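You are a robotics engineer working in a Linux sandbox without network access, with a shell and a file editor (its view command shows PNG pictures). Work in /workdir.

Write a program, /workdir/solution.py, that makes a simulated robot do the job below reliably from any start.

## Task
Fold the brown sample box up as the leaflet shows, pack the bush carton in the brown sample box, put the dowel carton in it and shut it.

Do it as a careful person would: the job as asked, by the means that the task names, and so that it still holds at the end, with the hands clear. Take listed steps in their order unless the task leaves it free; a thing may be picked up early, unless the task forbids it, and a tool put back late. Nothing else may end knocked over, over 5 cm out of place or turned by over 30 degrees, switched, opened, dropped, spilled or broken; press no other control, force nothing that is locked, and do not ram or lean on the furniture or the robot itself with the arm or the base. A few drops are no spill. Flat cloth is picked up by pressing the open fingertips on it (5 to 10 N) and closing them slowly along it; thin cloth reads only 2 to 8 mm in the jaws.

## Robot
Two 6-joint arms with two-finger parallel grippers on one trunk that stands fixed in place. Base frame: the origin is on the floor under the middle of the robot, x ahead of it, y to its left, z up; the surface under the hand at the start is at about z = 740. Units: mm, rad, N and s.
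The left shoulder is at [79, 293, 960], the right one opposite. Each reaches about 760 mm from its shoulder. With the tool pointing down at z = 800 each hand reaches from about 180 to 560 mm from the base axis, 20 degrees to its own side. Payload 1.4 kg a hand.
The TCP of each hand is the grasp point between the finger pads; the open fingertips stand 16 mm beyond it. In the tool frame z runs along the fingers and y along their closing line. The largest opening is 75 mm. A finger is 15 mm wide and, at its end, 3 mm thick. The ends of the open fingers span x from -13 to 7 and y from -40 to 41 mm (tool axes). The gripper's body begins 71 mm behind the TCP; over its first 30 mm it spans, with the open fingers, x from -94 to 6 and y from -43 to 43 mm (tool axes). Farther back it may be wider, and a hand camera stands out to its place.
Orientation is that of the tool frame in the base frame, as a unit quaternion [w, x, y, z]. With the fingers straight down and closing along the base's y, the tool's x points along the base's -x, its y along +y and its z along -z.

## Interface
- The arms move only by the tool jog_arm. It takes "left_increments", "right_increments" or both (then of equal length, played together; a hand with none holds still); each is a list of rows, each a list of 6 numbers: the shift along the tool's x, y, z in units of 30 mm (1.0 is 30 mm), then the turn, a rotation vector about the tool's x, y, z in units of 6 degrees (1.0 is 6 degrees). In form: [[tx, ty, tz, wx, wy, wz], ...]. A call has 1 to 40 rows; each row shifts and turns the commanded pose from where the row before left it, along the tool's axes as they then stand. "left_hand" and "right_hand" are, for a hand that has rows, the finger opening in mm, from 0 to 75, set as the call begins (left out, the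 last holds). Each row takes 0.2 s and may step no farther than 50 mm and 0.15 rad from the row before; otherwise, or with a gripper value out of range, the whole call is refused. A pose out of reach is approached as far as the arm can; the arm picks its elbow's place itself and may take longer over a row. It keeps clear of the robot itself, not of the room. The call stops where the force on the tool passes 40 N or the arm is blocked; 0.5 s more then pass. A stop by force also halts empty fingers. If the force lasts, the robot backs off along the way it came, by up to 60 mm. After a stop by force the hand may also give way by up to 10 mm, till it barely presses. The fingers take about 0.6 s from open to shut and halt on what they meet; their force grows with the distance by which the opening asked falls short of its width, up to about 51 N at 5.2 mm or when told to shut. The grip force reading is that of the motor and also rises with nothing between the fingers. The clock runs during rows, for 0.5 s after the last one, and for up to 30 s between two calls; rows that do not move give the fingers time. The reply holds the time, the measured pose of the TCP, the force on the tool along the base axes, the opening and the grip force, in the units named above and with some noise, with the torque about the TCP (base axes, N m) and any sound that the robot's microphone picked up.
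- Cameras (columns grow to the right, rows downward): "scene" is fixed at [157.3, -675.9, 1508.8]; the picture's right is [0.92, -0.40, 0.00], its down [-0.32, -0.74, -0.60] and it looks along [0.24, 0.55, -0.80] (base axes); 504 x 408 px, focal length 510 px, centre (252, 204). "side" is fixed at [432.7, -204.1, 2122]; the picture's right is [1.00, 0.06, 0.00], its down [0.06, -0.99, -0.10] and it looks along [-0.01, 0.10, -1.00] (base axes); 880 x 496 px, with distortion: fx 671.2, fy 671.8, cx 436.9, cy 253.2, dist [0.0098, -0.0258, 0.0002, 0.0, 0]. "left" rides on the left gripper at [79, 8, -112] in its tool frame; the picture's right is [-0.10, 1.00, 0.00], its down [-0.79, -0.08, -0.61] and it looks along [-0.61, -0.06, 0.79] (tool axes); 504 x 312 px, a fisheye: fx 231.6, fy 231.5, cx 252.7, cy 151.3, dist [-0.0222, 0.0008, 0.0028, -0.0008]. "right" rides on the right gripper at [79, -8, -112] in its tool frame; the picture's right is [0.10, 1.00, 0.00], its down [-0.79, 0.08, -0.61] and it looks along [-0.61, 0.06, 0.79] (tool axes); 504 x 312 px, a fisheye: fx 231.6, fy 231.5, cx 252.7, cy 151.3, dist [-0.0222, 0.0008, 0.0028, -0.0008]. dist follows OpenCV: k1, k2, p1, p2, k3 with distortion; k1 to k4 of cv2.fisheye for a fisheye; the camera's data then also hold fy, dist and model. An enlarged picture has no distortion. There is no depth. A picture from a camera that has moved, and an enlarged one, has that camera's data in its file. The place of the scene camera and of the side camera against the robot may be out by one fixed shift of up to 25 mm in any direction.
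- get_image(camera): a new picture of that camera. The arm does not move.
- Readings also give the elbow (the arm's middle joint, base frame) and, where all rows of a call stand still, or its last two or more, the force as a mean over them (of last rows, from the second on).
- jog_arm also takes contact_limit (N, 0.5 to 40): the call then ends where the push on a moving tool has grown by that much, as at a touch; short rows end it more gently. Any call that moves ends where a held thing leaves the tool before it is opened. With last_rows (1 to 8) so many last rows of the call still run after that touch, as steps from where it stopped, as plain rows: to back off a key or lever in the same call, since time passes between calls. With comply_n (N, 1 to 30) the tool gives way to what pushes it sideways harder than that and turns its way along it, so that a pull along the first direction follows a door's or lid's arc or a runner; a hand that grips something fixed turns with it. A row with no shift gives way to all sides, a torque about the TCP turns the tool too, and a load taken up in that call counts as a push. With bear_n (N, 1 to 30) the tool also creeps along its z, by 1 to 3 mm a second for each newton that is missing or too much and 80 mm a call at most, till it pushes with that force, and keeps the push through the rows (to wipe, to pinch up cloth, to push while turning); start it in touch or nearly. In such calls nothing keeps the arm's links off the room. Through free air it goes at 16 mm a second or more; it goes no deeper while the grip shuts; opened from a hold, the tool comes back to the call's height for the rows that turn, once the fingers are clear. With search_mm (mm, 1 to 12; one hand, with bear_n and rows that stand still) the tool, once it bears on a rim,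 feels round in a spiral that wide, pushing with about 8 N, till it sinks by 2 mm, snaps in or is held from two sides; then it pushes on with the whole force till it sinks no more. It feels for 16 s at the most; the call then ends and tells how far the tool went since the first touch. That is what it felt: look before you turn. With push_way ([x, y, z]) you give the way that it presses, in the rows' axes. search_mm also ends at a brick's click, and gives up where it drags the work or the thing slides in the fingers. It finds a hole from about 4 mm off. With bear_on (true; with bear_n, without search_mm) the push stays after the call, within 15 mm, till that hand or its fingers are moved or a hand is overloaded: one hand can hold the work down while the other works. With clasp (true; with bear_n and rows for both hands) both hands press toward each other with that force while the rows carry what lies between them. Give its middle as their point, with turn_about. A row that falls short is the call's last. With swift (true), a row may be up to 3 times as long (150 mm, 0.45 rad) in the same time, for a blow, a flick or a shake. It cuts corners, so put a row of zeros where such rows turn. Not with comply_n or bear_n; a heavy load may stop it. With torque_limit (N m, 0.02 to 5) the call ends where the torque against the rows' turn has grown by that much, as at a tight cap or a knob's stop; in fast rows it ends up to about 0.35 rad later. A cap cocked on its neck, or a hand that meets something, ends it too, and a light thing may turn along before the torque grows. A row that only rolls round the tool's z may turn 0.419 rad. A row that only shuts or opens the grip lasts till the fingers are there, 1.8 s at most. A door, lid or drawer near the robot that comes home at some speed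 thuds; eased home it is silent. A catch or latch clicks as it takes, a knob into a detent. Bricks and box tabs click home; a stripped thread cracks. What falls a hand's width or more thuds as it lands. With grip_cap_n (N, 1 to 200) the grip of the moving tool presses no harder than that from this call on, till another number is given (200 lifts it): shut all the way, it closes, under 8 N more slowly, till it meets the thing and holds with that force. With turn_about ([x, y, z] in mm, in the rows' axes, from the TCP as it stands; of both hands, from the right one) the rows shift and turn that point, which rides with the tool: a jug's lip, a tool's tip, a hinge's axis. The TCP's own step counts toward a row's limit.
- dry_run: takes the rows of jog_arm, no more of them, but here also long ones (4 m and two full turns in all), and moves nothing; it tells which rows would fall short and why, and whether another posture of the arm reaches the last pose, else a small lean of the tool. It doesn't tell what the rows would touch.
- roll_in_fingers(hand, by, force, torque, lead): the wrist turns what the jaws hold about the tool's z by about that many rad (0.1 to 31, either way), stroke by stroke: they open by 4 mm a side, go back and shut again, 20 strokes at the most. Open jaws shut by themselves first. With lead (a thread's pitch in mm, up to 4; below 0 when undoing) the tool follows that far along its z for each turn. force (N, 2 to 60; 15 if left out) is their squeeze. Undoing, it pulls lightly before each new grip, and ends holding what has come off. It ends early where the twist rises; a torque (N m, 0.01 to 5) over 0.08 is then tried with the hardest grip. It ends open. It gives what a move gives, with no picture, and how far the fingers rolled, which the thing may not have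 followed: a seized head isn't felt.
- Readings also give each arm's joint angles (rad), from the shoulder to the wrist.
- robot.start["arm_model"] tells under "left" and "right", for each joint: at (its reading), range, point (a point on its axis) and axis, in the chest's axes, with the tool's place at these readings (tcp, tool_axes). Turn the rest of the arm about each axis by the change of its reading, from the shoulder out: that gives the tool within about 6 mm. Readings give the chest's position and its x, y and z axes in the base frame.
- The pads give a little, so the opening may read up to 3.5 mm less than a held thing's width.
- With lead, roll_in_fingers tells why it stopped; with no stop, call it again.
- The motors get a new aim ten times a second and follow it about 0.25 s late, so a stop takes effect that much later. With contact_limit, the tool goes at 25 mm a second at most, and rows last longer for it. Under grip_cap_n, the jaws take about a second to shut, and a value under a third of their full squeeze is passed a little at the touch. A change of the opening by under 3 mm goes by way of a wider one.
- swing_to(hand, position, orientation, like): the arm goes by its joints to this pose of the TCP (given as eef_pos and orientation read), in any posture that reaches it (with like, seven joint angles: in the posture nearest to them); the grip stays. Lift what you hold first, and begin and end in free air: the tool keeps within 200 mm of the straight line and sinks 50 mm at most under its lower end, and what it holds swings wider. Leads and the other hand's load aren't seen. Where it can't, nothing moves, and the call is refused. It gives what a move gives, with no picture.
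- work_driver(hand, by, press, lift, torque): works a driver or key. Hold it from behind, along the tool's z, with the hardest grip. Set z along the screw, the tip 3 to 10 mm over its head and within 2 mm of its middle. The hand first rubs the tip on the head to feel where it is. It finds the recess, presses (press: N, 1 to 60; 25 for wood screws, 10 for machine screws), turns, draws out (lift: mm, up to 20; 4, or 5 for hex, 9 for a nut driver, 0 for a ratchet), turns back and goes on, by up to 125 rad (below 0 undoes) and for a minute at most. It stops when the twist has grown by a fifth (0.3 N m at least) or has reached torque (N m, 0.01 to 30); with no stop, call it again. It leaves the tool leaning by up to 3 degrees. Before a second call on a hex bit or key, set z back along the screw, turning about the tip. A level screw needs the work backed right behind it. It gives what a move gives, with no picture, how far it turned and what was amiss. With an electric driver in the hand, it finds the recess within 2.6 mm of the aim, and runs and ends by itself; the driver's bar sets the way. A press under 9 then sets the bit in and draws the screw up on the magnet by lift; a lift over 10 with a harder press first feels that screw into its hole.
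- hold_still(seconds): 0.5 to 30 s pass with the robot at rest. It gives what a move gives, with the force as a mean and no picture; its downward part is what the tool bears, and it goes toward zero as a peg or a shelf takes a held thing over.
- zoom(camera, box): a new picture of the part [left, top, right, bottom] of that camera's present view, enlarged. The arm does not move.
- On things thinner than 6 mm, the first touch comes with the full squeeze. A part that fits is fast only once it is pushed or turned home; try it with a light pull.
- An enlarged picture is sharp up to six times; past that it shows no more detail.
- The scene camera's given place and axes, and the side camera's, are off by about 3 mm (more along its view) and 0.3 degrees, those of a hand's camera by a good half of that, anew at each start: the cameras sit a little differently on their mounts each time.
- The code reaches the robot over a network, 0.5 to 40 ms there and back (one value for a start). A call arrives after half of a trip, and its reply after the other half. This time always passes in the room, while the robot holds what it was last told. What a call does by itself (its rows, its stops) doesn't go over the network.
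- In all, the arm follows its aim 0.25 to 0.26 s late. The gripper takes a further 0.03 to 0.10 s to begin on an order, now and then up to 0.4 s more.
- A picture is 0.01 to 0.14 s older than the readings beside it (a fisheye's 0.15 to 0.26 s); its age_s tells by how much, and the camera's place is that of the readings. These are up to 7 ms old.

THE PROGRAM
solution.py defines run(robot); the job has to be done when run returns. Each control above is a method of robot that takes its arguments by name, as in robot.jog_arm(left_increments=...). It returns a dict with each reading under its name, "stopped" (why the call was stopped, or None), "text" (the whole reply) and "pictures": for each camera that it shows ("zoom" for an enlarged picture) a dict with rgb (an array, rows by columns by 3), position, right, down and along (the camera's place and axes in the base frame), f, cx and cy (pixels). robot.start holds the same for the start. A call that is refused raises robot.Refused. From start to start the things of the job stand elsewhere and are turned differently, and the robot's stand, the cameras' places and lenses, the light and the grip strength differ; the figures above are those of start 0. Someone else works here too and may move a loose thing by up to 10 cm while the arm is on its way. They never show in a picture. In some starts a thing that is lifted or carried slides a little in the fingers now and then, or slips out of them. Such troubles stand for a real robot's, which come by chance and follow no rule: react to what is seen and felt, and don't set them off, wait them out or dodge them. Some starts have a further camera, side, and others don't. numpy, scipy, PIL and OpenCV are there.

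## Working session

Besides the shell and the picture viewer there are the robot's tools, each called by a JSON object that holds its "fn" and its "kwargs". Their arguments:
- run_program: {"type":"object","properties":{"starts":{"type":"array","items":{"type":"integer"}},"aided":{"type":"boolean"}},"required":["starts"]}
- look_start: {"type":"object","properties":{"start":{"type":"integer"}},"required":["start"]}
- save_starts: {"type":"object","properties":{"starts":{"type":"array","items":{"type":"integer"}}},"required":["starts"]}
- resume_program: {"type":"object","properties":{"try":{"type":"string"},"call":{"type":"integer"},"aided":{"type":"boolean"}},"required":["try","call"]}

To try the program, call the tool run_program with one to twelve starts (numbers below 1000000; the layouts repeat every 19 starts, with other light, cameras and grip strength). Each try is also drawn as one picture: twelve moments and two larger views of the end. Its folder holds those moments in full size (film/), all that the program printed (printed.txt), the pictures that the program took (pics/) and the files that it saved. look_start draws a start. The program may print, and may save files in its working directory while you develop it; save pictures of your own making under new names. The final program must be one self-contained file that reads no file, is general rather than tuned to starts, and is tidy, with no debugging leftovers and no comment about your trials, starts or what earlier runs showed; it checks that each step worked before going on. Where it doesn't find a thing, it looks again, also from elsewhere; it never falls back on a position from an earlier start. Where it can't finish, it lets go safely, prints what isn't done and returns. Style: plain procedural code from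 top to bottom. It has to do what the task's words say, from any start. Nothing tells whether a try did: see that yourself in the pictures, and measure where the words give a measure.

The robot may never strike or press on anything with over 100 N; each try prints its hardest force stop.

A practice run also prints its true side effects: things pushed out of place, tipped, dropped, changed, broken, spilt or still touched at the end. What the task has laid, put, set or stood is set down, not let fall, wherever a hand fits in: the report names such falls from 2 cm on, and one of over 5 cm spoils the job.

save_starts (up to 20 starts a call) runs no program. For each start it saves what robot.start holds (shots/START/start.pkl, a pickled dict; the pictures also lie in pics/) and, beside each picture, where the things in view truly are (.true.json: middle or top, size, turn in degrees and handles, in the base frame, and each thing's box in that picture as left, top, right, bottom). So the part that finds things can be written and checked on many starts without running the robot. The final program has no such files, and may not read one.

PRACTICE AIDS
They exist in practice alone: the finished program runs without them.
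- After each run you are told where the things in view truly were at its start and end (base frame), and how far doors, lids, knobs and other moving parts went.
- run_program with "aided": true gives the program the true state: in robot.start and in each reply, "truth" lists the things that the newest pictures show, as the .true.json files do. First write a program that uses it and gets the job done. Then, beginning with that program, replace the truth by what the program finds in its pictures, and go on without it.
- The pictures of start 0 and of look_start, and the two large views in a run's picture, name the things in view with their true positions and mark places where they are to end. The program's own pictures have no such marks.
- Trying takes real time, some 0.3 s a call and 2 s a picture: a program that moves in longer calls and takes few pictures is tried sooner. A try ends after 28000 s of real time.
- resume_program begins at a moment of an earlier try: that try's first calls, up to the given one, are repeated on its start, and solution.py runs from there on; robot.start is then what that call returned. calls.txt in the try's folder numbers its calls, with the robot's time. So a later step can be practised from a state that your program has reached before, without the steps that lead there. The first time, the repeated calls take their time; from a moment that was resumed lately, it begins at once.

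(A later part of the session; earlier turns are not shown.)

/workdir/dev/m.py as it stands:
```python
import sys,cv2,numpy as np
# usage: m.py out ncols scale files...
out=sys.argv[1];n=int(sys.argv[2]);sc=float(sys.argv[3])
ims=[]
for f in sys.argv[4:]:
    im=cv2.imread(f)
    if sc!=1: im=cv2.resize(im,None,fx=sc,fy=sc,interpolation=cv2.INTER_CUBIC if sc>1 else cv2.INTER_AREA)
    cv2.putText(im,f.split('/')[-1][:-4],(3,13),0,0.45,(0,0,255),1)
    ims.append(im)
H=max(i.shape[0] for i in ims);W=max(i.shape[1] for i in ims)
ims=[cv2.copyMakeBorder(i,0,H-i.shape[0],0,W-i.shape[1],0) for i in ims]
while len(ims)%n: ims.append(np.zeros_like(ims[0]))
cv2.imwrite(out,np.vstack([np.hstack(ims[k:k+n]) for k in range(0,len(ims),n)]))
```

View /workdir/runs/100_start188/film.png

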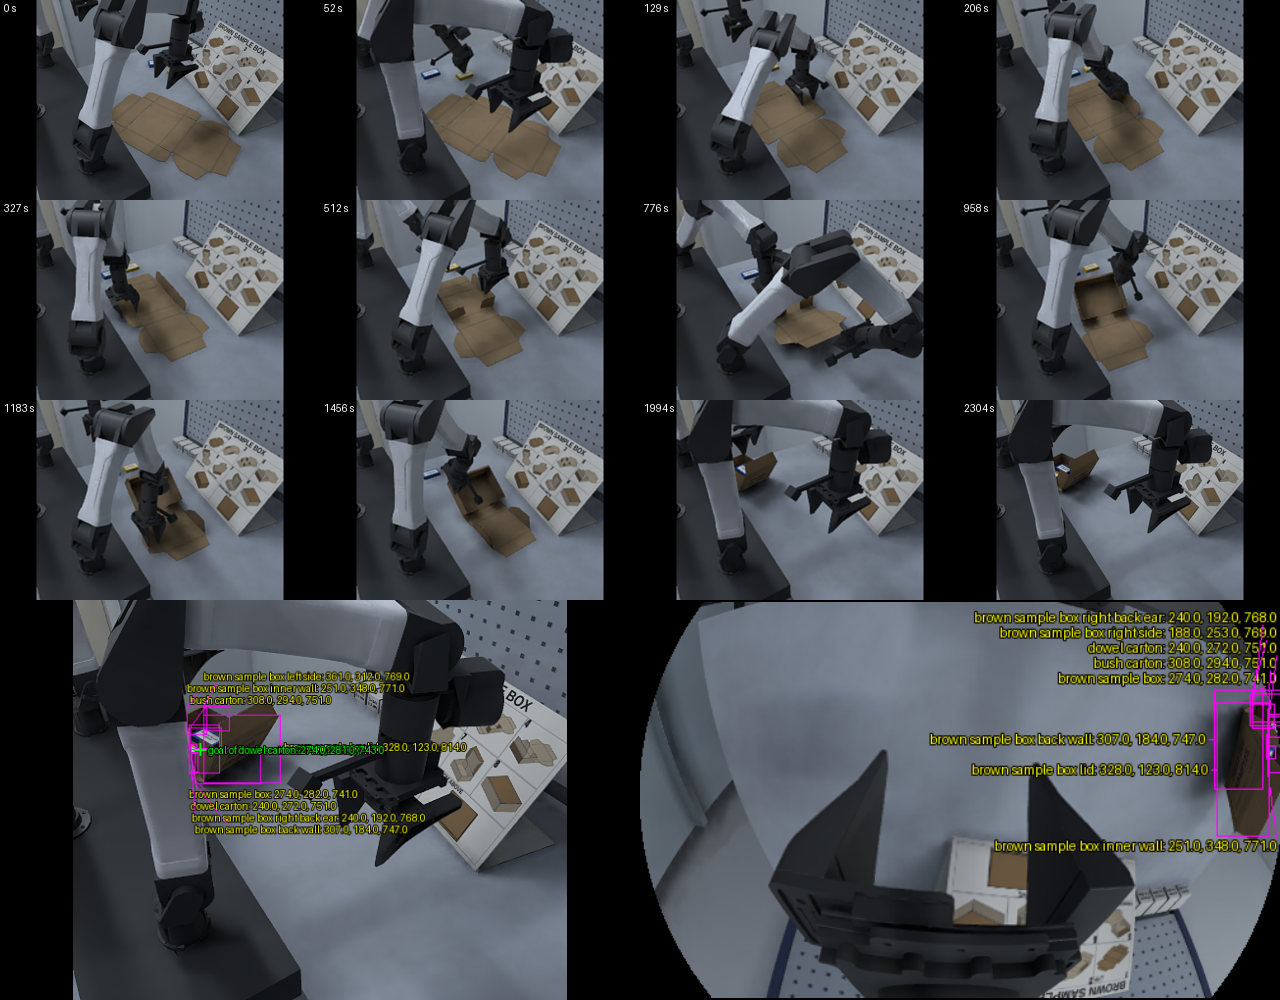

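```bash
cd /workdir; ls runs/100_start188/pics | grep png | tail -30; cat runs/100_start188/printed.txt | tail -30; sed -n '1036,1100p' runs/100_start188/calls.txt | cut -c1-260
```

```text
620_right.png
638_right.png
648_right.png
651_right.png
670_right.png
680_right.png
697_right.png
707_right.png
710_right.png
723_right.png
737_right.png
750_right.png
763_right.png
777_right.png
794_right.png
812_right.png
833_right.png
854_right.png
864_right.png
875_right.png
878_right.png
897_right.png
917_right.png
928_right.png
931_right.png
948_right.png
966_right.png
985_right.png
995_right.png
998_left.png
carry: a row fell short
carry: a row fell short
carry: max() iterable argument is empty
carry: max() iterable argument is empty
carry: a row fell short
could not draw back: a row fell short
could not draw back: a row fell short
carry: a row fell short
could not draw back: a row fell short
could not draw back: a row fell short
carry: a row fell short
could not draw back: a row fell short
could not draw back: a row fell short
carry: max() iterable argument is empty
carry: max() iterable argument is empty
carry: max() iterable argument is empty
carry: max() iterable argument is empty
carry: max() iterable argument is empty
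carry: max() iterable argument is empty
carry: max() iterable argument is empty
carry: the left hand cannot reach its goal
overlook: the box is not to be seen
carry: the left hand cannot reach its goal
overlook: the box is not to be seen
carry: the left hand cannot reach its goal
overlook: the box is not to be seen
see_box: the box is not to be seen
see_box: the box is not to be seen
see_box: the box is not to be seen
Not done: shut the lid
1036 1769.8 s jog_arm
1037 1770.6 s jog_arm
1038 1773.3 s jog_arm
1039 1773.3 s get_image
1040 1774.5 s hold_still
1041 1774.5 s get_image
1042 1781.6 s jog_arm
1043 1784.4 s jog_arm
1044 1785.3 s jog_arm
1045 1786.1 s jog_arm
1046 1787.8 s jog_arm
1047 1790.8 s jog_arm
1048 1793.9 s jog_arm
1049 1793.9 s get_image
1050 1795.3 s hold_still
1051 1795.3 s get_image
1052 1801.4 s jog_arm
1053 1802.3 s jog_arm
1054 1803.0 s jog_arm
1055 1804.0 s jog_arm
1056 1804.0 s get_image
1057 1805.3 s hold_still
1058 1805.3 s get_image
1059 1811.7 s jog_arm
1060 1812.6 s jog_arm
1061 1813.3 s jog_arm
1062 1814.4 s jog_arm
1063 1814.5 s get_image
1064 1815.8 s hold_still
1065 1815.8 s get_image
1066 1824.1 s jog_arm
1067 1826.4 s jog_arm
1068 1827.3 s jog_arm
1069 1828.2 s jog_arm
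1070 1829.0 s jog_arm
1071 1829.7 s jog_arm
1072 1830.6 s jog_arm
1073 1833.0 s jog_arm
1074 1835.9 s jog_arm
1075 1835.9 s get_image
1076 1839.0 s jog_arm
1077 1841.4 s jog_arm
1078 1841.4 s get_image
1079 1842.8 s hold_still
1080 1842.8 s get_image
1081 1850.9 s jog_arm
1082 1853.9 s jog_arm
1083 1853.9 s get_image
1084 1857.1 s jog_arm
1085 1857.9 s jog_arm
1086 1860.3 s jog_arm
1087 1861.2 s jog_arm
1088 1862.1 s jog_arm
1089 1862.9 s jog_arm
1090 1863.6 s jog_arm
1091 1864.5 s jog_arm
1092 1866.5 s jog_arm
1093 1869.6 s jog_arm
1094 1869.6 s get_image
1095 1872.8 s jog_arm
1096 1875.2 s jog_arm
1097 1876.1 s jog_arm
1098 1877.0 s jog_arm
1099 1877.8 s jog_arm
1100 1878.5 s jog_arm
```

```bash
cd /workdir; grep -n "^def " solution.py | sed -n '1,200p'
```

```text
38:def whole(half):
66:def pose(R=np.eye(3), p=(0, 0, 0)):
72:def rot(vector):
76:def spin(x=0, y=0, z=0):
80:def rotvec(R):
86:def inv(T):
90:def apply(T, points):
94:def difference(A, B):
100:def between(A, B, t):
105:def raised(T, height):
109:def on_table(x, y, yaw):
113:def place_of(T):
117:def hinge(axis, point, degrees):
122:def panel_frames(angles):
133:def facing(azimuth, pitch=0, roll=0):
138:def at(R, point, tip=TIP):
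143:def push(T, force=(0, 0, 0), tip=TIP):
150:def real(hand):
154:def mirrored(T):
159:def reading(hand, name):
163:def read_pose(hand):
168:def load_arms(side):
188:def forward(hand, q):
198:def jacobian(T, points, axes):
202:def inverse(hand, goal, q):
218:def gravity(hand, q):
227:def true_pose(hand, q, error=None):
233:def solve(hand, goal, q):
241:def read_joints(hand):
245:def where(hand):
249:def restart(hand):
255:def settle(hand):
261:def give(hand, q, wrench):
266:def trim(hand, share=1.0):
271:def pieces(A, B, step, turn):
276:def waypoints(path):
280:def refined(hand, path, step, turn):
289:def plan_rows(ways, slack):
311:def play(ways, options, slack):
329:def take_stop(reason):
339:def move(paths, grip=None, cap=None, step=25, turn=7, still=0, slack=12):
357:def fingers(hand, width, cap=None):
367:def wait(seconds):
371:def off_shoulder(hand, T):
377:def travel(goals, grip=None, still=0):
393:def homeward(hand, point):
399:def span(hand, point):
403:def leaning(hand, point, lean, twist=0):
408:def spheres(hand, q):
418:def margin(hand, path, alone=False):
440:def choose(hand, path, options, enough=8, alone=False):
452:def snap(hand):
473:def eye(view, error=None):
478:def pixels(view, points):
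487:def sample(image, places):
491:def onto_table(camera, points):
497:def plan_view(view, image, centre, size, cell):
504:def rim(name):
518:def silhouette(project, angles, shape):
528:def drawn(view, M, angles):
533:def agreement(view, M, angles):
544:def search(view, place, angles, shift, turns):
559:def find_edges(view, M, angles, reach):
585:def fit_edges(view, model, spread, reaches):
603:def sighting(view, place):
614:def calibrate(sets):
646:def measure_box(view, angles, unsure, shift, turns):
664:def look(hand, *unsure):
687:def find_carton(view, name, centre, radius, misfit):
728:def rest(*hands):
733:def retreat():
753:def attempt(action, *arguments):
764:def survey(x, y, z, turn, pitch, roll):
771:def sightings(views, place):
778:def fewest(found):
783:def find_blank():
811:def seen_from_afar(views, name):
820:def seek_carton(name):
830:def over_carton(place, way, height):
835:def way_to_carry(hand, places, pitches):
841:def way_to_press(hand, points, force, ways=None):
851:def see_carton(hand, name, hover):
867:def slide(goals, ways, force, steps):
884:def slide_carton(hand, name, shift):
896:def bring_in_reach(hand, name):
903:def holding(hand):
910:def pick(hand, name, way, floor=0):
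932:def set_down(hand, name, place, way, floor=0):
943:def parked(place):
949:def blank_top():
955:def move_carton(name):
974:def park_cartons():
987:def drag(station, lead):
1013:def glance(hand, T, unsure):
1022:def overlook(*unsure):
1032:def find_box(hand, T, *unsure):
1039:def crease_frame(name):
1046:def inner_tip(way, opening):
1051:def astride(crease, way, roll, opening, x, z, press=0, share=1, shove=0):
1060:def pinch_side(hands, sides, spots, floors, force):
1086:def release_side(hand, floor, grip):
1091:def carry(station, sides, tipped):
1105:def near_station(station, shift, turn):
1109:def bring_to(station, shift=12, turn=3, tipped=False):
1124:def lay_out_blank():
1155:def springs_back_to(angle):
1159:def needed_for(rest_angle):
1163:def fingertips(hand, crease, way):
1169:def way_across(name, stances, leans=(0, 15, 25, -15)):
1177:def lift(name, leans):
1219:def bend(name, most):
1246:def flatten(name, angle):
1270:def inspect(name):
1278:def raise_panel(name, station, wanted, roll=0, least=None):
1308:def fold_sides():
1316:def hold_down(hand, T, force):
1322:def lift_off(hand):
1327:def fold_ear(hand, name, angle):
1354:def look_along(hand, y, z, *unsure):
1359:def fold_ear_pair(end, hand, spot, angle):
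1383:def fold_ears():
1389:def at_front(*numbers):
1393:def sweep_front():
1405:def cage_front():
1427:def lock_front():
1452:def roll_front():
1465:def fold_front():
1480:def poke(y, z, roll, offset, force=(0, 0)):
1487:def left_tip(offset):
1492:def behind_lid(back, lid, lean=45, out=115):
1497:def on_flap(back, lid, flap):
1502:def see_box(*unsure):
1508:def way_under_lid():
1516:def lift_lid():
1536:def push_back_up():
1548:def raise_back():
1561:def crease_lid():
1568:def stand_box_up():
1574:def slot_in_box(x, y=-2):
1578:def reach_in_box(name):
1585:def put_in(name, x):
1613:def pack(name, x):
1620:def pack_bush():
1624:def pack_dowel():
1628:def swing_lid():
1639:def stand_behind():
1650:def fold_flap_in(start):
1663:def tuck_lid():
1689:def press_lid():
1696:def shut_box():
1728:def begin(robot):
1734:def put_back(hand):
1741:def run(robot):
```

```bash
cd /workdir; sed -n '1478,1752p' solution.py
```

```text
# ---------------------------------------------------------------- the back wall and the lid

def poke(y, z, roll, offset, force=(0, 0)):
    """Over the box's middle line, the hand rolled toward the front. The point that lies offset mm toward the front
    from between the fingertips is at (y, z), and exerts the force along y and z."""
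    box, tip = on_table(*S.place), (0, offset, 16)
    return push(box @ at(facing(0, 0, roll), (0, y, z), tip), box[:3, :3] @ (0, *force), tip)


def left_tip(offset):
    """(y, z) of that point of the left hand."""
    return apply(inv(on_table(*S.place)) @ where('left'), (0, offset, 16))[1:]


def behind_lid(back, lid, lean=45, out=115):
    """Closed fingertips on the lid's outside, so far out from its crease, with the hinges at these angles."""
    return poke(*apply(panel_frames({'back': back, 'lid': lid})['lid'], (0, 131.7 + out, 0))[1:], -lean, 3)


def on_flap(back, lid, flap):
    """(y, z) of the spot on the flap's outside on which a fingertip pushes."""
    return apply(panel_frames({'back': back, 'lid': lid, 'flap': flap})['flap'], (0, 274.8 + 27, 0))[1:]


def see_box(*unsure):
    """Look at the folded box from over its front, with the left hand."""
    rest('right')
    find_box('left', poke(-110, 125, 15, 0)[0], *unsure)


def way_under_lid():
    """Closed fingers go in under the lid and carry it up. They move inward as soon as the hand clears the lid,
    so that it is the back wall's crease that gives way and not the lid's."""
    return [poke(y, z, -lean, 3) for y, z, lean in (
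        (342, 100, 42), (342, 18, 48), (296, 15, 55), (286, 48, 60), (264, 83, 66), (232, 109, 68), (192, 115, 68),
        (160, 119, 65), (123, 127, 55), (88, 135, 40), (54, 133, 35))]


def lift_lid():
    """Tilt the box by a side till the other hand gets well under the lid. Then press the box down by that side,
    and lift the lid on till the back wall's crease has given way."""
    box, way = on_table(*S.place), way_under_lid()
    floors = [box @ hinge((1, 0, 0), (0, -76.5, 0), tilt) for tilt in (0, 9, 18, 27)]
    _, grip = pinch_side(('left',), SIDES, (25,), floors, 30)
    if grip is None:
        return
    move({'left': [floor @ grip for floor in floors[1:]]}, step=5, turn=2.5)
    travel({'right': way[0][0]}, {'right': 0})
    move({'right': way[4:6]}, step=20)
    move({'left': [push(floors[k] @ grip, (0, 0, -press)) for k, press in ((2, 3), (1, 10), (0, 14))]}, step=5, turn=2)
    move({'right': way[6:8]}, step=15)
    wait(5)
    S.angles['back'] = springs_back_to(42)
    move({'right': way[6::-1]}, step=20)
    move({'left': box @ grip})
    release_side('left', box, grip)


def push_back_up():
    """Hold the floor down, slip the other hand under the lid, and push the back wall upright."""
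    way = way_under_lid()
    travel({'right': way[0][0]}, {'right': 0})
    hold_down('left', poke(0, 2, 25, 0)[0], 14)
    move({'right': way[1:]}, step=15)
    wait(12)
    move({'right': way[-2::-1]}, step=20)
    lift_off('left')
    S.angles['back'] = springs_back_to(80)


def raise_back():
    for wanted in range(39, 31, -1):
        if not attempt(see_box, 'back'):
            continue
        if S.angles['back'] > wanted:
            return True
        if near_station(LID_STATION, 22, 5):
            attempt(push_back_up if S.angles['back'] > 10 else lift_lid)
        else:
            bring_to(LID_STATION)
    return False


def crease_lid():
    """The wings and the flap are creased against the table, with the box tipped onto its raised back wall."""
    return (raise_panel('far wing', FRONT_STATION, 86.5, 60, 85) and bring_to(NEAR_WING_STATION, tipped=True)
            and raise_panel('near wing', NEAR_WING_STATION, 86.5, 46, 85) and bring_to(LID_STATION, 20, 5, True)
            and raise_panel('flap', LID_STATION, 38))


def stand_box_up():
    return bring_to(LID_STATION, 20, 5) and raise_back()


# ---------------------------------------------------------------- packing and shutting

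def slot_in_box(x, y=-2):
    return place_of(on_table(*S.place) @ pose(spin(z=90), (x, y, 0)))


def reach_in_box(name):
    """How far the carton reaches toward the box's walls; 1 where it would begin to hinder the wings or the flap."""
    corners = (np.indices((2, 2, 1)).reshape(3, -1).T - (0.5, 0.5, 0)) * CARTONS[name]
    corners = apply(inv(on_table(*S.place)) @ on_table(*S.cartons[name]), corners)
    return abs((corners[:, :2] - (0, 6)) / (81, 65)).max()


def put_in(name, x):
    """Take a carton up, look at the box once more, and set the carton down in it, x from its middle."""
    rest('right')
    if not holding('left'):
        options = [(way_to_carry('left', (S.cartons[name], slot_in_box(x) + (0, 0, turn)), (0, -8, 8, -14, 14)), turn)
                   for turn in (0, 180)]
        (way, spare), turn = max(options, key=lambda option: (min(option[0][1], 3), -abs(option[0][0][1])))
        if spare < 0:
            if near_station(LID_STATION, 10, 4):
                move_carton(name)
            else:
                bring_to(LID_STATION, 10, 4)
            return False
        S.carry = way, np.array([0, 0, turn])
        if not pick('left', name, way, 3 if reach_in_box(name) < 1.3 else 0):
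            return False
    way, turn = S.carry
    move({'left': raised(S.goal['left'][0], TABLE + 100 - S.goal['left'][0][2, 3])})
    find_box('left', over_carton(slot_in_box(x, -45) + turn, way, 100))
    travel({'left': over_carton(slot_in_box(x) + turn, way, 80)})
    if not holding('left'):
        seek_carton(name)
        return False
    set_down('left', name, slot_in_box(x) + turn, way, 3)
    see_carton('left', name, S.goal['left'][0])
    return reach_in_box(name) < 1


def pack(name, x):
    for _ in range(8):
        if attempt(put_in, name, x):
            return True
    return False


def pack_bush():
    return pack('bush', -35)


def pack_dowel():
    return pack('dowel', 35)


def swing_lid():
    """The left hand keeps the box from sliding while the right pushes the lid more than half shut, and holds it."""
    back, lid = S.angles['back'], S.angles['lid']
    travel({'right': poke(300, 130, -45, 3)[0], 'left': poke(-110, 70, 50, 0)[0]}, {hand: 0 for hand in HANDS})
    move({'left': [poke(-92, 50, 50, 0), poke(-80, 49, 50, 0)]}, step=10)
    move({'right': [behind_lid(a, lid) for a in np.linspace(back - 15, 85, 6)] + [behind_lid(90, max(12, lid), 35)]
          + [behind_lid(90, a, 40 - a / 4, 100) for a in (25, 40) if a > lid] + [behind_lid(90, 55, 26, 100)]}, step=15)
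    move({'left': [poke(-150, 60, 50, 0), poke(-140, 170, 25, 22.5)], 'right': behind_lid(90, 55, 45, 85)})
    S.angles.update(back=90, lid=54)


def stand_behind():
    """Anchor the right fingertips on the table behind the back wall. The box will come to rest against them."""
    travel({'right': poke(70, 150, -45, 3)[0]}, {'right': 0})
    travel({'right': poke(99, 90, -18, 0)[0]})
    move({'right': poke(86, 14, -18, 0)}, step=15, still=1)
    trim('right')
    move({'right': [poke(82, 6, -18, 0), poke(82, 1, -18, 0, (0, -14))]}, step=5)
    box = on_table(*S.place)
    S.place = place_of(box @ pose(p=(0, apply(inv(box) @ where('right'), TIP)[1] - 82, 0)))


def fold_flap_in(start):
    """Push the flap toward the lid's crease till it points behind the front wall, and lower it there.
    It is folded no farther than it must be, since only its spring will keep the lid shut."""
    for lid, flap in ((62, start + 10), (63, 74), (64, 86), (67, 97), (72, 104), (76, 106), (80, 102)):
        p = on_flap(85, lid, flap)
        y, z = ((81.3, 56.5) - p) / np.linalg.norm((81.3, 56.5) - p)
        force = 0.075 * max(0, flap - start)
        move({'left': poke(*p, 25, 22.5, (force * y + z, force * z - y))}, step=8)
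        if np.linalg.norm(left_tip(22.5) - p) > 22:
            raise RuntimeError('the lid does not go down')
        trim('left', 0.8)


def tuck_lid():
    """One left fingertip folds the flap in behind the front wall; the other then presses the lid down."""
    if S.angles['back'] < 75 or S.angles['lid'] < 45:
        swing_lid()
    travel({'left': poke(-140, 170, 25, 22.5)[0]}, {'left': 45}, still=1)
    if not look('left', 'lid', 'flap') or S.angles['lid'] < 44:
        raise RuntimeError('the lid has not swung over')
    back, lid, flap = S.angles['back'], S.angles['lid'], np.clip(S.angles['flap'], 30, 62)
    move({'left': poke(*on_flap(back, lid, flap) + (-3, 15), 25, 22.5)})
    move({'left': poke(*on_flap(back, lid + 3, flap + 7), 25, 22.5, (0, -1.5))}, step=8)
    stand_behind()
    fold_flap_in(flap)
    S.bias['left'] = np.zeros(6)
    move({'left': poke(-19, 79, 11, -22.5, (1, -3))}, step=5, turn=3.5)
    move({'left': poke(-20, 77, 8, -37.5, (0, -3))}, {'left': 75}, step=6)
    move({'left': [poke(-23, 68, 3, -37.5, (0, -4)), poke(-26, 57, 0, -37.5, (0, -8))]}, step=6, turn=3.5)
    if left_tip(-37.5)[1] > 68:
        raise RuntimeError('the flap does not go in')
    wait(10)
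    S.bias['right'] = np.zeros(6)
    move({'right': [poke(83, 6, -18, 0), poke(110, 70, -22, 0)]})
    move({'left': [poke(-26, 58, 0, -37.5, (0, -2)), poke(-26, 66, 0, -37.5)]}, step=3)
    move({'left': poke(-30, 130, 4, -37.5)}, step=15)
    S.angles.update(back=90, lid=91, flap=88)


def press_lid():
    hold_down('left', poke(-45, 57, 0, 0)[0], 6)
    wait(8)
    lift_off('left')
    S.angles.update(back=90, lid=91)


def shut_box():
    for _ in range(9):
        if not attempt(see_box, 'lid', 'back', 'flap', 'lid'):
            continue
        ajar = 180 - S.angles['back'] - S.angles['lid']
        if S.angles['back'] > 80 and ajar < 6:
            return True
        if S.angles['back'] > 80 and ajar < 14:
            attempt(press_lid)
        elif near_station(LID_STATION, 55, 12):
            attempt(tuck_lid)
        else:
            bring_to(LID_STATION)
    return False


# ---------------------------------------------------------------- the job

STEPS = ((find_blank, 'find the flat box'),
         (park_cartons, 'move the cartons out of the way'),
         (lay_out_blank, 'lay the flat box out'),
         (fold_sides, 'raise the sides'),
         (fold_ears, 'fold the ears in'),
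         (fold_front, 'roll the front wall over and lock it'),
         (raise_back, 'raise the back wall'),
         (crease_lid, 'fold the wings and the flap'),
         (stand_box_up, 'stand the box on its floor'),
         (pack_bush, 'pack the bush carton'),
         (pack_dowel, 'pack the dowel carton'),
         (shut_box, 'shut the lid'))


def begin(robot):
    S.robot, S.reply, S.start = robot, robot.start, {key: robot.start[key] for key in ('arm_model', 'chest position')}
    S.grey, S.angles, S.held = {}, {**dict.fromkeys(PANELS, 0), 'tipped': False}, dict.fromkeys(HANDS)
    load_arms(1)


def put_back(hand):
    """Set a carton that is still in the fingers down where it was taken from."""
    name, way, floor = S.held[hand], *S.taken
    travel({hand: over_carton(S.cartons[name], way, 85)})
    set_down(hand, name, S.cartons[name], way, floor)


def run(robot):
    begin(robot)
    for number, (step, _) in enumerate(STEPS):
        if not attempt(step):
            print('Not done:', '; '.join(words for _, words in STEPS[number:]))
            break
    else:
        print('The box is folded, packed and shut.')
    for hand in HANDS:
        if holding(hand):
            attempt(put_back, hand)
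        attempt(rest, hand)
```

```bash
cd /workdir; ls runs/100_start188/pics | grep png | sort -n | tail -40 | tr '\n' ' '; head -20 runs/100_start188/printed.txt; cd runs/100_start188/pics; python3 /workdir/dev/m.py /tmp/a.png 3 1 $(ls | grep png | sort -n | awk -F_ '$1>=1030 && $1<=1100' | head -12)
```

```text
1272_left.png 1274_left.png 1286_right.png 1288_right.png 1291_left.png 1293_left.png 1296_right.png 1298_right.png 1302_left.png 1304_left.png 1309_left.png 1311_left.png 1314_right.png 1316_right.png 1319_left.png 1321_left.png 1324_right.png 1326_right.png 1329_left.png 1331_left.png 1336_left.png 1338_left.png 1341_right.png 1343_right.png 1346_left.png 1348_left.png 1352_right.png 1354_right.png 1357_left.png 1359_left.png 1364_left.png 1366_left.png 1369_right.png 1371_right.png 1374_left.png 1376_left.png 1379_right.png 1381_right.png 1384_left.png 1386_left.png overlook: stopped in row 1 (right hand): the force on the tool passed its limit at 40 N (the readings are from after the stop); the commanded pose is now the measured one
could not draw back: stopped in row 2 (right hand): the force on the tool passed its limit at 40 N (the readings are from after the stop); the commanded pose is now the measured one
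could not draw back: stopped in row 5 (right hand): the force on the tool passed its limit at 40 N (the readings are from after the stop); the commanded pose is now the measured one
could not draw back: stopped in row 3 (right hand): the force on the tool passed its limit at 40 N (the readings are from after the stop); the commanded pose is now the measured one
lift: stopped in row 4 (right hand): the arm was blocked (hand on something outside); the commanded pose is now the measured one
lift: stopped in row 2 (right hand): the force on the tool passed its limit at 40 N (the readings are from after the stop); the commanded pose is now the measured one
tuck_lid: the lid has not swung over
tuck_lid: the lid has not swung over
tuck_lid: the lid has not swung over
carry: stopped in row 4 (right hand): the force on the tool passed its limit at 44 N (the readings are from after the stop); the commanded pose is now the measured one
carry: a row fell short
carry: a row fell short
carry: max() iterable argument is empty
carry: max() iterable argument is empty
carry: a row fell short
could not draw back: a row fell short
could not draw back: a row fell short
carry: a row fell short
could not draw back: a row fell short
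could not draw back: a row fell short
```

```bash
cd /workdir; sed -n '640,762p;1010,1123p' solution.py
```

```text
    S.error, places = unpack(fit.x)
    for hand in HANDS:
        S.goal[hand] = push(true_pose(hand, S.joints[hand]))
    return places[-1]


def measure_box(view, angles, unsure, shift, turns):
    """Fit the box's place and hinge angles to a picture, beginning with these angles. Also gives the agreement."""
    place, camera, expected, angles = search(view, S.place, angles, shift, turns), eye(view), angles, dict(angles)
    M = inv(camera) @ on_table(*place)
    for name in unsure:
        def score(a):
            return (drawn(view, M, {**angles, name: a}) * view.card).sum() - 3 * abs(a - expected[name])
        angles[name] = max([angles[name], *range(0, 112, 6)], key=score)
    names = [name for name in PANELS if angles[name] or name in unsure]
    spread = np.r_[[0.4] * 3, [0.003] * 3, 15, 15, 4, [8 if name in unsure else 1.5 for name in names]]

    def model(x):
        return (inv(camera @ pose(rot(x[3:6]), x[:3])) @ on_table(*place + x[6:9]),
                {**angles, **{name: angles[name] + d for name, d in zip(names, x[9:])}})
    x, _, count = fit_edges(view, model, spread, (10, 6, 3))
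    return agreement(view, *model(x)) if count >= 40 else 0, place + x[6:9], model(x)[1]


def look(hand, *unsure):
    """Find the box from where the hand is. The angles of the panels named may be far from what is expected.
    A picture that does not fit at once is taken again, since the arm may not have been at rest."""
    near, wide = (25, (0, -3, 3)), (130, range(-36, 37, 4))
    if S.angles['tipped'] and 'back' not in unsure:
        unsure += ('back',)
    fits = [measure_box(snap(hand), S.angles, unsure, *near)]
    if fits[0][0] < 0.88:
        wait(0.5)
        view = snap(hand)
        fits = [measure_box(view, S.angles, unsure, *scope) for scope in (near, wide)]
        if S.angles['tipped']:
            fits.append(measure_box(view, {**S.angles, 'tipped': False}, unsure, *wide))
    if unsure and max(fit[0] for fit in fits) < 0.88:
        fits += [measure_box(view, {**S.angles, **dict(zip(unsure, guess))}, unsure, 130, range(-12, 13, 4))
                 for guess in product((0, 30, 60, 90), repeat=min(2, len(unsure)))]
    score, place, angles = max(fits, key=lambda fit: fit[0])
    if score > 0.82:
        S.place = place
        S.angles.update({name: angles[name] for name in (*unsure, 'tipped')})
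    return score > 0.82


def find_carton(view, name, centre, radius, misfit):
    """The carton's place on the table within this radius of a point, or None. misfit is an angle of view."""
    cell, camera = radius / 120, eye(view)
    paint = plan_view(view, view.paint[name], centre, 241, cell)
    blobs = [cv2.morphologyEx(np.uint8(paint > level), cv2.MORPH_CLOSE, np.ones((5, 5))) for level in (0.36, 0.18)]
    corners = (np.indices((2, 2, 2)).reshape(3, -1).T - (0.5, 0.5, 0)) * CARTONS[name]
    turns = np.linspace(0, 2 * np.pi, 36, endpoint=False)
    directions = np.array([np.cos(turns), np.sin(turns)])
    found = []
    for contour in [c for blob in blobs for c in cv2.findContours(blob, cv2.RETR_EXTERNAL, cv2.CHAIN_APPROX_NONE)[0]]:
        if 800 < cv2.contourArea(cv2.convexHull(contour)) * cell ** 2 < 12000:
            points = (contour[:, 0] - 120) * cell + centre[:2]
            extent = (points @ directions).max(0) + cell / 3

            def misses(place):
                return (onto_table(camera, apply(on_table(*place), corners)) @ directions).max(0) - extent
            for yaw in (0, 60, 120):
                fit = least_squares(misses, (*points.mean(0), yaw), loss='soft_l1', max_nfev=15)
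                distance = np.linalg.norm((*fit.x[:2], TABLE) - camera[:3, 3])
                if fit.x[0] > 220:
                    found.append(((fit.fun.std() + abs(fit.fun.mean()) / 2) / distance, *fit.x))
    return np.array(min(found)[1:]) if found and min(found)[0] < misfit else None


# ---------------------------------------------------------------- getting ready

# Views of the whole table, the left hand's mirrored for the right: x, y, z, turn, pitch, roll.
SURVEY = ((290, 200, 990, 0, 0, 0), (290, 200, 990, 0, -30, 0), (350, 170, 900, 45, -10, 20))
SURVEY_MORE = ((330, 330, 990, 0, -15, -10), (300, 150, 980, -30, 15, 0), (380, 200, 960, 25, -20, 0))
# Views of the blank at its first station, for both hands alike: x, z, turn, pitch, roll.
CLOSE_VIEWS = ((300, 880, 0, -5, 0), (310, 830, 50, -15, 0), (350, 815, 45, 10, -22), (370, 810, 0, -35, 0),
               (350, 815, -50, 10, 22), (310, 830, -45, -15, -10))
# Places of the box (x, y, yaw) that keep the work within reach and clear of the robot and the leaflet.
FAR_SIDE_STATION = (335, -35, 180)
NEAR_SIDE_STATION = (392, -25, 175)
FRONT_STATION = (362, -25, 177)
NEAR_WING_STATION = (392, -25, 178)
LID_STATION = (372, -8, 177)
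PARKING_Y = 250


def rest(*hands):
    """Out of the other hand's way."""
    travel({hand: pose(facing(180), (280, 330, 930) if hand == 'left' else (280, -380, 990)) for hand in hands})


def retreat():
    """Let go of the box and draw both hands back, the higher one first. A carton stays in the fingers."""
    for hand in sorted(HANDS, key=lambda hand: -read_pose(hand)[2, 3]):
        for drawn_back in (50, 0):
            restart(hand)
            T, aside = S.goal[hand][0], pose(p=(0, 30 if hand == 'left' else -30, 0))
            try:
                if T[2, 3] > TABLE + 150:
                    move({hand: aside @ T}, slack=100)
                    break
                if reading(hand, 'width') > 1.2 and not holding(hand):
                    fingers(hand, max(reading(hand, 'width'), 60), FULL_GRIP)
                T = T @ pose(p=(0, 0, -drawn_back))
                move({hand: [T, raised(T, 30), aside @ raised(T, 110 - drawn_back)]}, slack=100)
                break
            except RuntimeError as trouble:
                print(f'could not draw back: {trouble}')
                restart(hand)


def attempt(action, *arguments):
    """Do something; if the robot stops or cannot reach, draw back and return False."""
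    try:
        outcome = action(*arguments)
        return outcome is None or bool(outcome)
    except (RuntimeError, ValueError, S.robot.Refused) as trouble:
        print(f'{action.__name__}: {trouble}')
        retreat()
        return False

    S.place = place_of(goal)


def glance(hand, T, unsure):
    """Look at the box from this pose. An arm that was stretched out first needs time to come to rest."""
    stretched = read_joints(hand)[2] < 0.8
    travel({hand: T}, None if holding(hand) else {hand: 75}, still=1)
    if stretched:
        wait(6)
    return look(hand, *unsure)


def overlook(*unsure):
    """Find the box from high above, with one hand or the other."""
    for hand, y, pitch in (('right', -70, -5), ('left', 120, -5), ('right', -200, -20), ('left', 30, -20)):
        rest(OTHER[hand])
        p = (np.clip(S.place[0] - 50, 270, 380), y, 1000 if S.angles['back'] > 10 else 950)
        if attempt(glance, hand, pose(facing(homeward(hand, p), pitch), p), unsure):
            return
    raise RuntimeError('the box is not to be seen')


def find_box(hand, T, *unsure):
    """Look at the box from this pose; where that fails, from high above."""
    if not attempt(glance, hand, T, unsure):
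        overlook(*unsure)
        rest(OTHER[hand])


def crease_frame(name):
    """On a crease, with x across it toward the panel's edge and z up."""
    parent, point, (ax, ay), _ = PANELS[name]
    frame = pose(spin(z=np.degrees(np.arctan2(ax, -ay))), (*point, 0))
    return on_table(*S.place) @ panel_frames(S.angles)[parent] @ frame


def inner_tip(way, opening):
    lean, _, camera = way
    return np.array([5 if lean > 0 else -8 if lean < 0 else 0, -camera * opening / 2, 16])


def astride(crease, way, roll, opening, x, z, press=0, share=1, shove=0):
    """Fingers closing across a crease and rolled inward, the inner tip at (x, z); share is its part of the press.
    A way is the tool's lean toward its camera, its place along the crease, and the side its camera is on."""
    lean, along, camera = way
    tip = inner_tip(way, opening)
    T = crease @ at(spin(y=-roll) @ facing(90 * camera, -lean), (x, along, z), tip)
    return push(T, crease[:3, :3] @ (-shove, 0, -press), tip * (1, share, 1))


def pinch_side(hands, sides, spots, floors, force):
    """Pinch a standing side at one of these spots (y), so that the hand can lead the floor through these poses.
    Gives the hand and its pose in the floor's frame, or None for the pose if the fingers missed the side."""
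    def grip(name, lean, y, camera, z):
        tilt, way = 90 - S.angles[name], (lean, y * np.sign(PANELS[name][1][0]), camera)
        T, _ = astride(crease_frame(name), way, -min(tilt, 10), 0, 28 * np.tan(np.radians(tilt)), z)
        return inv(floors[0]) @ T

    def path(*option):
        return [floor @ grip(*option, z) for floor in (floors[0], floors[-1]) for z in (30, 90)]
    options = list(product(sides, (0, 15, -15, 30, -30), spots, (1, -1)))
    options.sort(key=lambda option: abs(option[1]))
    plans = {hand: choose(hand, path, options, alone=True) for hand in hands}
    hand = max(plans, key=lambda hand: min(plans[hand][1], 5))
    option = plans[hand][0]
    rest(OTHER[hand])
    travel({hand: floors[0] @ grip(*option, 90)}, {hand: 52})
    move({hand: floors[0] @ grip(*option, 30)}, step=18)
    fingers(hand, 0, force)
    if reading(hand, 'width') > 0.8:
        return hand, grip(*option, 30)
    fingers(hand, 0, FULL_GRIP)
    move({hand: floors[0] @ grip(*option, 90)})
    return hand, None


def release_side(hand, floor, grip):
    fingers(hand, 45, FULL_GRIP)
    move({hand: floor @ raised(grip, 60)})


def carry(station, sides, tipped):
    """Slide the box to a station by one of these sides, and roll it on or off its back wall on the way."""
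    ends = [(*place, S.angles['back'] * tip) for place, tip in ((S.place, S.angles['tipped']), (station, tipped))]
    floors = [on_table(*place) @ panel_frames({'base': tip})['base'] for *place, tip in np.linspace(*ends, 5)]
    hand, grip = pinch_side(('right', 'left'), sides, (-25,) if S.angles['back'] > 10 else (-25, 25), floors, 20)
    if grip is None:
        return False
    S.angles['tipped'] |= tipped
    move({hand: [floor @ grip for floor in floors[1:]]}, step=10, turn=2.5, still=1)
    S.place, S.angles['tipped'] = np.array(station, float), tipped
    release_side(hand, floors[-1], grip)
    return True


def near_station(station, shift, turn):
    return np.linalg.norm((S.place - station)[:2]) < shift and abs(S.place[2] - station[2]) < turn


def bring_to(station, shift=12, turn=3, tipped=False):
    """Carry the box by a side that stands within easy reach; failing that, drag it while its front lies flat."""
    def there():
        return near_station(station, shift, turn) and S.angles['tipped'] == tipped
    moved = True
    for lead in (1, 1, 2, 3, 3, 3):
        if there():
            return True
        sides = [name for name in SIDES if S.angles[name] > 60 and crease_frame(name)[0, 3] < 505]
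        by_side = sides and moved or S.angles['inner']
        moved = attempt(carry, station, sides, tipped) if by_side else attempt(drag, station, lead)
        attempt(overlook, *(() if moved else SIDES))
    return there()
```

View /tmp/a.png

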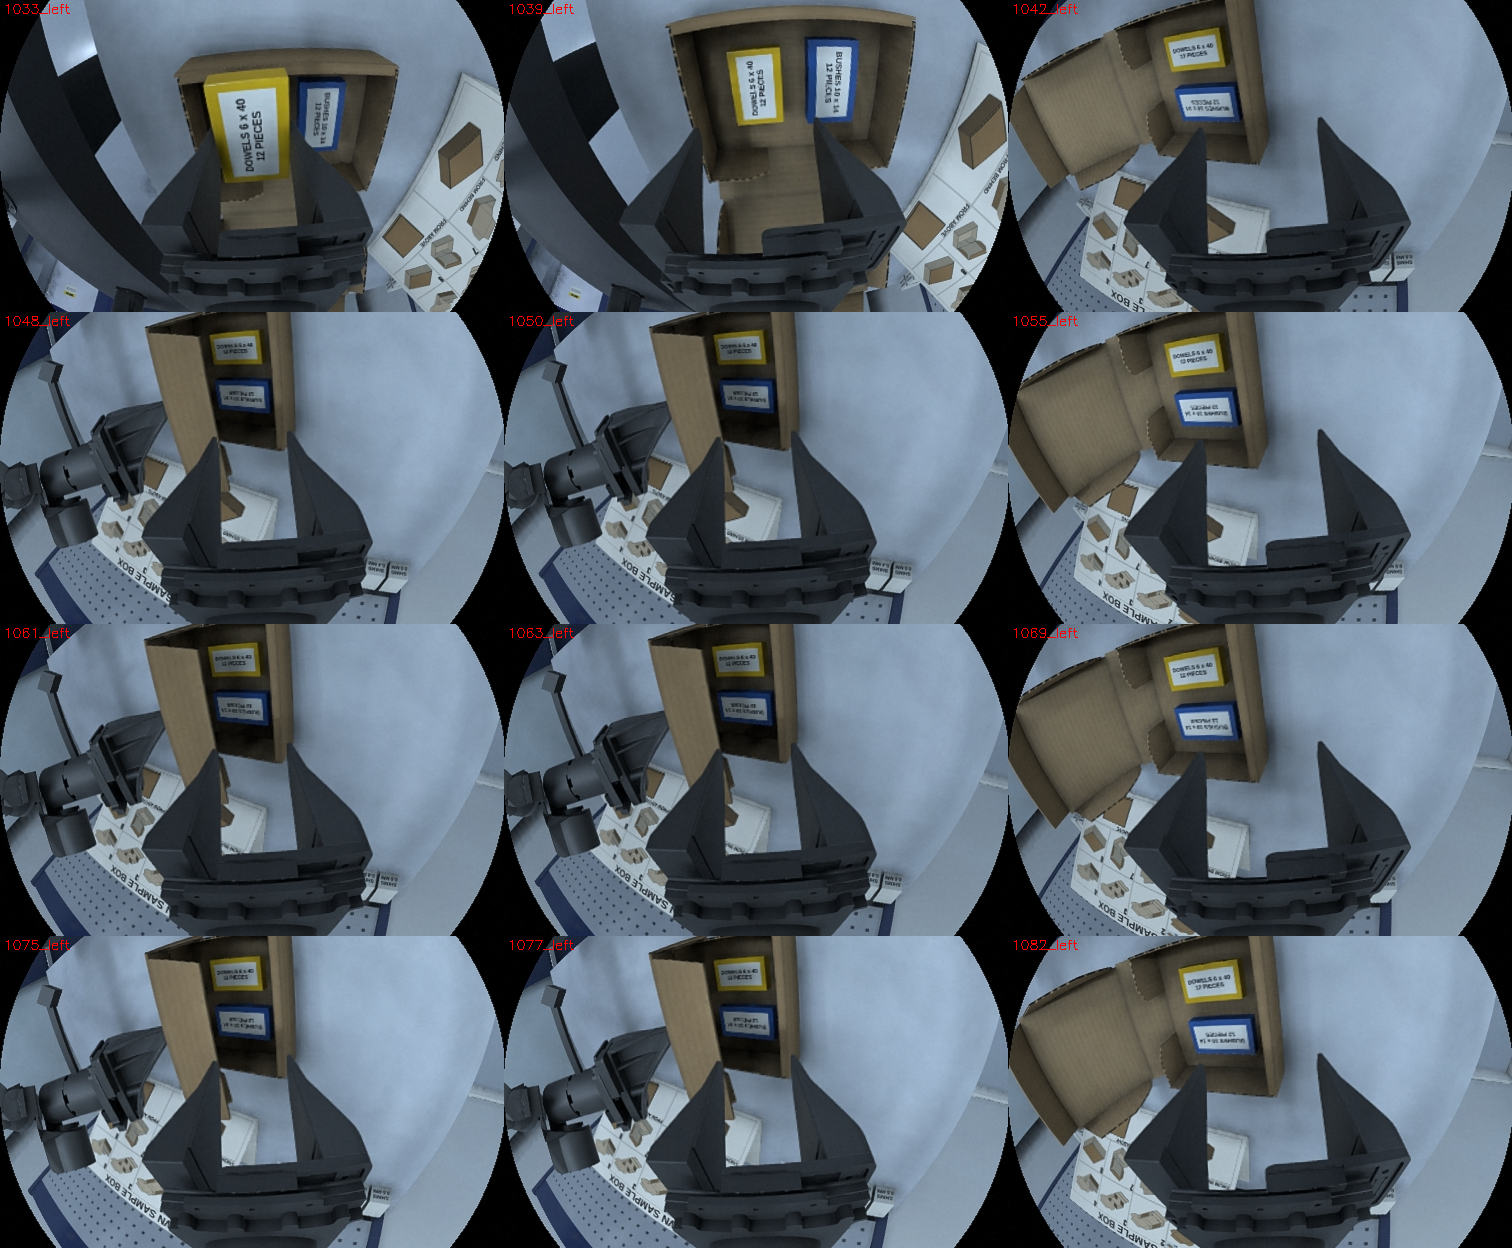

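```bash
cd /workdir/runs/100_start188/pics; ls | grep png | sort -n | awk -F_ '$1>=1030 && $1<=1100' | tr '\n' ' '; ls /workdir/dev /workdir/dev/parts; cat /workdir/dev/wrap.py | head -80
```

```text
1033_left.png 1039_left.png 1042_left.png 1048_left.png 1050_left.png 1055_left.png 1061_left.png 1063_left.png 1069_left.png 1075_left.png 1077_left.png 1082_left.png 1090_right.png 1092_right.png 1095_left.png 1097_left.png /workdir/dev:
__pycache__
ang.py
cal0.pkl
cal1.py
cal2.py
cal_0.pkl
coll.pkl
coll.py
cov.py
ed.py
fric.py
full.py
geo.py
keep
kin.py
le.py
lib.py
lifts.py
lt.py
m.py
mc.py
mc2.py
mock.py
mock2.py
mock3.py
off.py
ops.py
ord.py
ortho0.py
parts
reach.py
reach2.py
relook.py
sh.py
sheet.py
show.py
sl.py
st.py
t1.py
t2.py
t3.py
t4.py
t5.py
t6.py
t7.py
t_ear.py
tr.py
true_poses.npy
um.py
v
vis0.py
viz.py
wrap.py

/workdir/dev/parts:
a_base.py
b_vision.py
c_setup.py
d_fold.py
e_shut.py
z_run.py
"""development wrapper: logs calls, pictures and state; not part of the final program"""
import sys,glob,copy,pickle,time,types,traceback,os
import numpy as np
np.set_printoptions(suppress=True,linewidth=220)
def build():
    src='\n\n'.join(open(f).read().rstrip('\n')+'\n' for f in sorted(glob.glob('/workdir/dev/parts/*.py')))
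    return src
def load(src=None,path='<sol>'):
    m=types.ModuleType('sol');exec(compile(src or build(),path,'exec'),m.__dict__);return m
NAMES={'right side':'near side','left side':'far side','right front ear':'near front ear','left front ear':'far front ear','right back ear':'near back ear','left back ear':'far back ear','front wall':'front','wall top':'top','inner wall':'inner','back wall':'back','lid':'lid','right lid wing':'near wing','left lid wing':'far wing','lid flap':'flap'}
def truth(t,side=1):
    """(place, angles, cartons, tilt) in the virtual world"""
    if not t: return None,{},{},0
    d={e['name']:e for e in t};ang={};P=[];Q=[]
    for k,n in NAMES.items():
        e=d.get('brown sample box '+k)
        if e is None: continue
        if side<0: n=n.replace('near','@').replace('far','near').replace('@','far')
        ang[n]=e['now']
        p={'near side':(91.5,0),'far side':(-91.5,0),'front':(0,-76.5),'back':(0,76.5)}.get(n)
        if p: P.append(p);Q.append(np.array(e['pivot'][:2])*(1,side))
    b=d.get('brown sample box');place=None
    if b: P.append((0,0));Q.append(np.array(b['centre'][:2])*(1,side))
    if len(P)>1:
        P=np.array(P,float);P[:,1]=76.5+(P[:,1]-76.5)*np.cos(np.radians((b or {}).get('tilt',0)))
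        P=np.array(P)@[1,1j];Q=np.array(Q)@[1,1j]
        y=np.angle(((Q-Q.mean())*np.conj(P-P.mean())).sum());c=Q.mean()-P.mean()*np.exp(1j*y)
        place=np.array([c.real,c.imag,np.degrees(y)%360])
    cart={n:np.array([e['centre'][0],side*e['centre'][1],side*e['yaw'],e['centre'][2],e.get('tilt',0)]) for n in ('bush','dowel') for e in [d.get(n+' carton')] if e}
    return place,ang,cart,(b or {}).get('tilt',0)
class Proxy:
    def __init__(s,robot,sol,n=0):
        s.r=robot;s.sol=sol;s.n=n;s.start=robot.start;s.Refused=robot.Refused;s.hist={};s.log=[];s.pics=[];s.marks={};s.truth=robot.start.get('truth');s.t=robot.start.get('time_s',0);s.tag=''
    def state(s): return {k:(v if k in('start','arm','sets') else copy.deepcopy(v)) for k,v in vars(s.sol.S).items() if k not in('robot','reply')}
    def __getattr__(s,name):
        def call(**a):
            S=s.sol.S;s.hist[s.n]=s.state()
            r=getattr(s.r,name)(**a);s.n+=1;s.t=r.get('time_s',s.t);s.truth=r.get('truth',s.truth)
            st=[f.name for f in traceback.extract_stack()[:-1] if f.filename.endswith('sol.py')]
            e=dict(n=s.n,name=name,args={k:(v if not k.endswith('ments') else len(v)) for k,v in a.items()},r={k:v for k,v in r.items() if k!='pictures'},stack=st,tag=s.tag)
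            s.log.append(e)
            for k,p in r.get('pictures',{}).items(): s.pics.append(dict(n=s.n,cam=a.get('camera'),pic=p,stack=st))
            extra=[l for l in r['text'].split('\n') if l and not l.startswith(('left_','right_','time_s','chest','left joints','right joints','stops so far','truth'))]
            if extra and name!='get_image' and name!='zoom' and 'left the tool' not in extra[0]: print(f'  [{s.n}] {st[-4:-2]}',' | '.join(extra)[:170])
            return r
        return call
    def save(s):
        s.hist[s.n]=s.state()
        pickle.dump(dict(hist=s.hist,log=s.log,pics=s.pics,marks=s.marks),open('dev.pkl','wb'))
def folder(run): return glob.glob(f'/workdir/runs/{run:03d}_*')[0]
def data(run): return pickle.load(open(folder(run)+'/dev.pkl','rb'))
def setup(robot):
    src=build();path=os.path.abspath('sol.py');open(path,'w').write(src);sol=load(src,path)
    return sol,Proxy(robot,sol)
def say(*a): print(*a,file=open('notes.txt','a'))
def instrument(m,P):
    """print what the program believes beside the truth"""
    S=m.S;look=m.look;choose=m.choose
    def short(n): return ''.join(w[0] for w in n.split()[:-1])+n.split()[-1][:4]
    def tr(): return truth(P.truth,S.side)
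    def lk(h,*u):
        t=time.time();ok=look(h,*u);p,a,c,tilt=tr()
        d='' if p is None else ' d'+str(((S.place-p+180)%360-180).round(1))
        say(f'{P.n} t{P.t:.0f} look {h[0]}',ok if not ok else '',S.place.round().astype(int),d,' '.join(f"{short(n)} {S.angles[n]:.0f}/{a.get(n,float('nan')):.0f}" for n in m.PANELS if n in u or (n in a and abs(a[n]-S.angles[n])>4)),f'tilt{tilt}'*(tilt>1),'T'*bool(S.angles.get('tipped')))
        return ok
    m.look=lk
    sc=m.see_carton
    def see(h,name,hover):
        ok=sc(h,name,hover);c=tr()[2].get(name);p=S.cartons[name]
        say(f'{P.n} t{P.t:.0f} carton',name,h[0],ok,p.round().astype(int),'' if c is None else ((p-c[:3]+90)%180-90).round(1));return ok
    m.see_carton=see
    def ch(h,path,options,*a,**k):
        r=choose(h,path,options,*a,**k);who=traceback.extract_stack()[-2].name
        if not who.startswith('way_to') and (r[1]<5 or P.verbose): say('  choose',who,h[0],r[0],round(r[1]))
        return r
    m.choose=ch;P.verbose=False
class Abort(Exception): pass
def job(robot,steps,resume=None,extra=None,fails=2):
    """steps: names of step functions (or (name,args)); resume: (run, step name or call number)"""
    m,P=setup(robot);S=m.S;t0=time.time();instrument(m,P);m.P=P
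```

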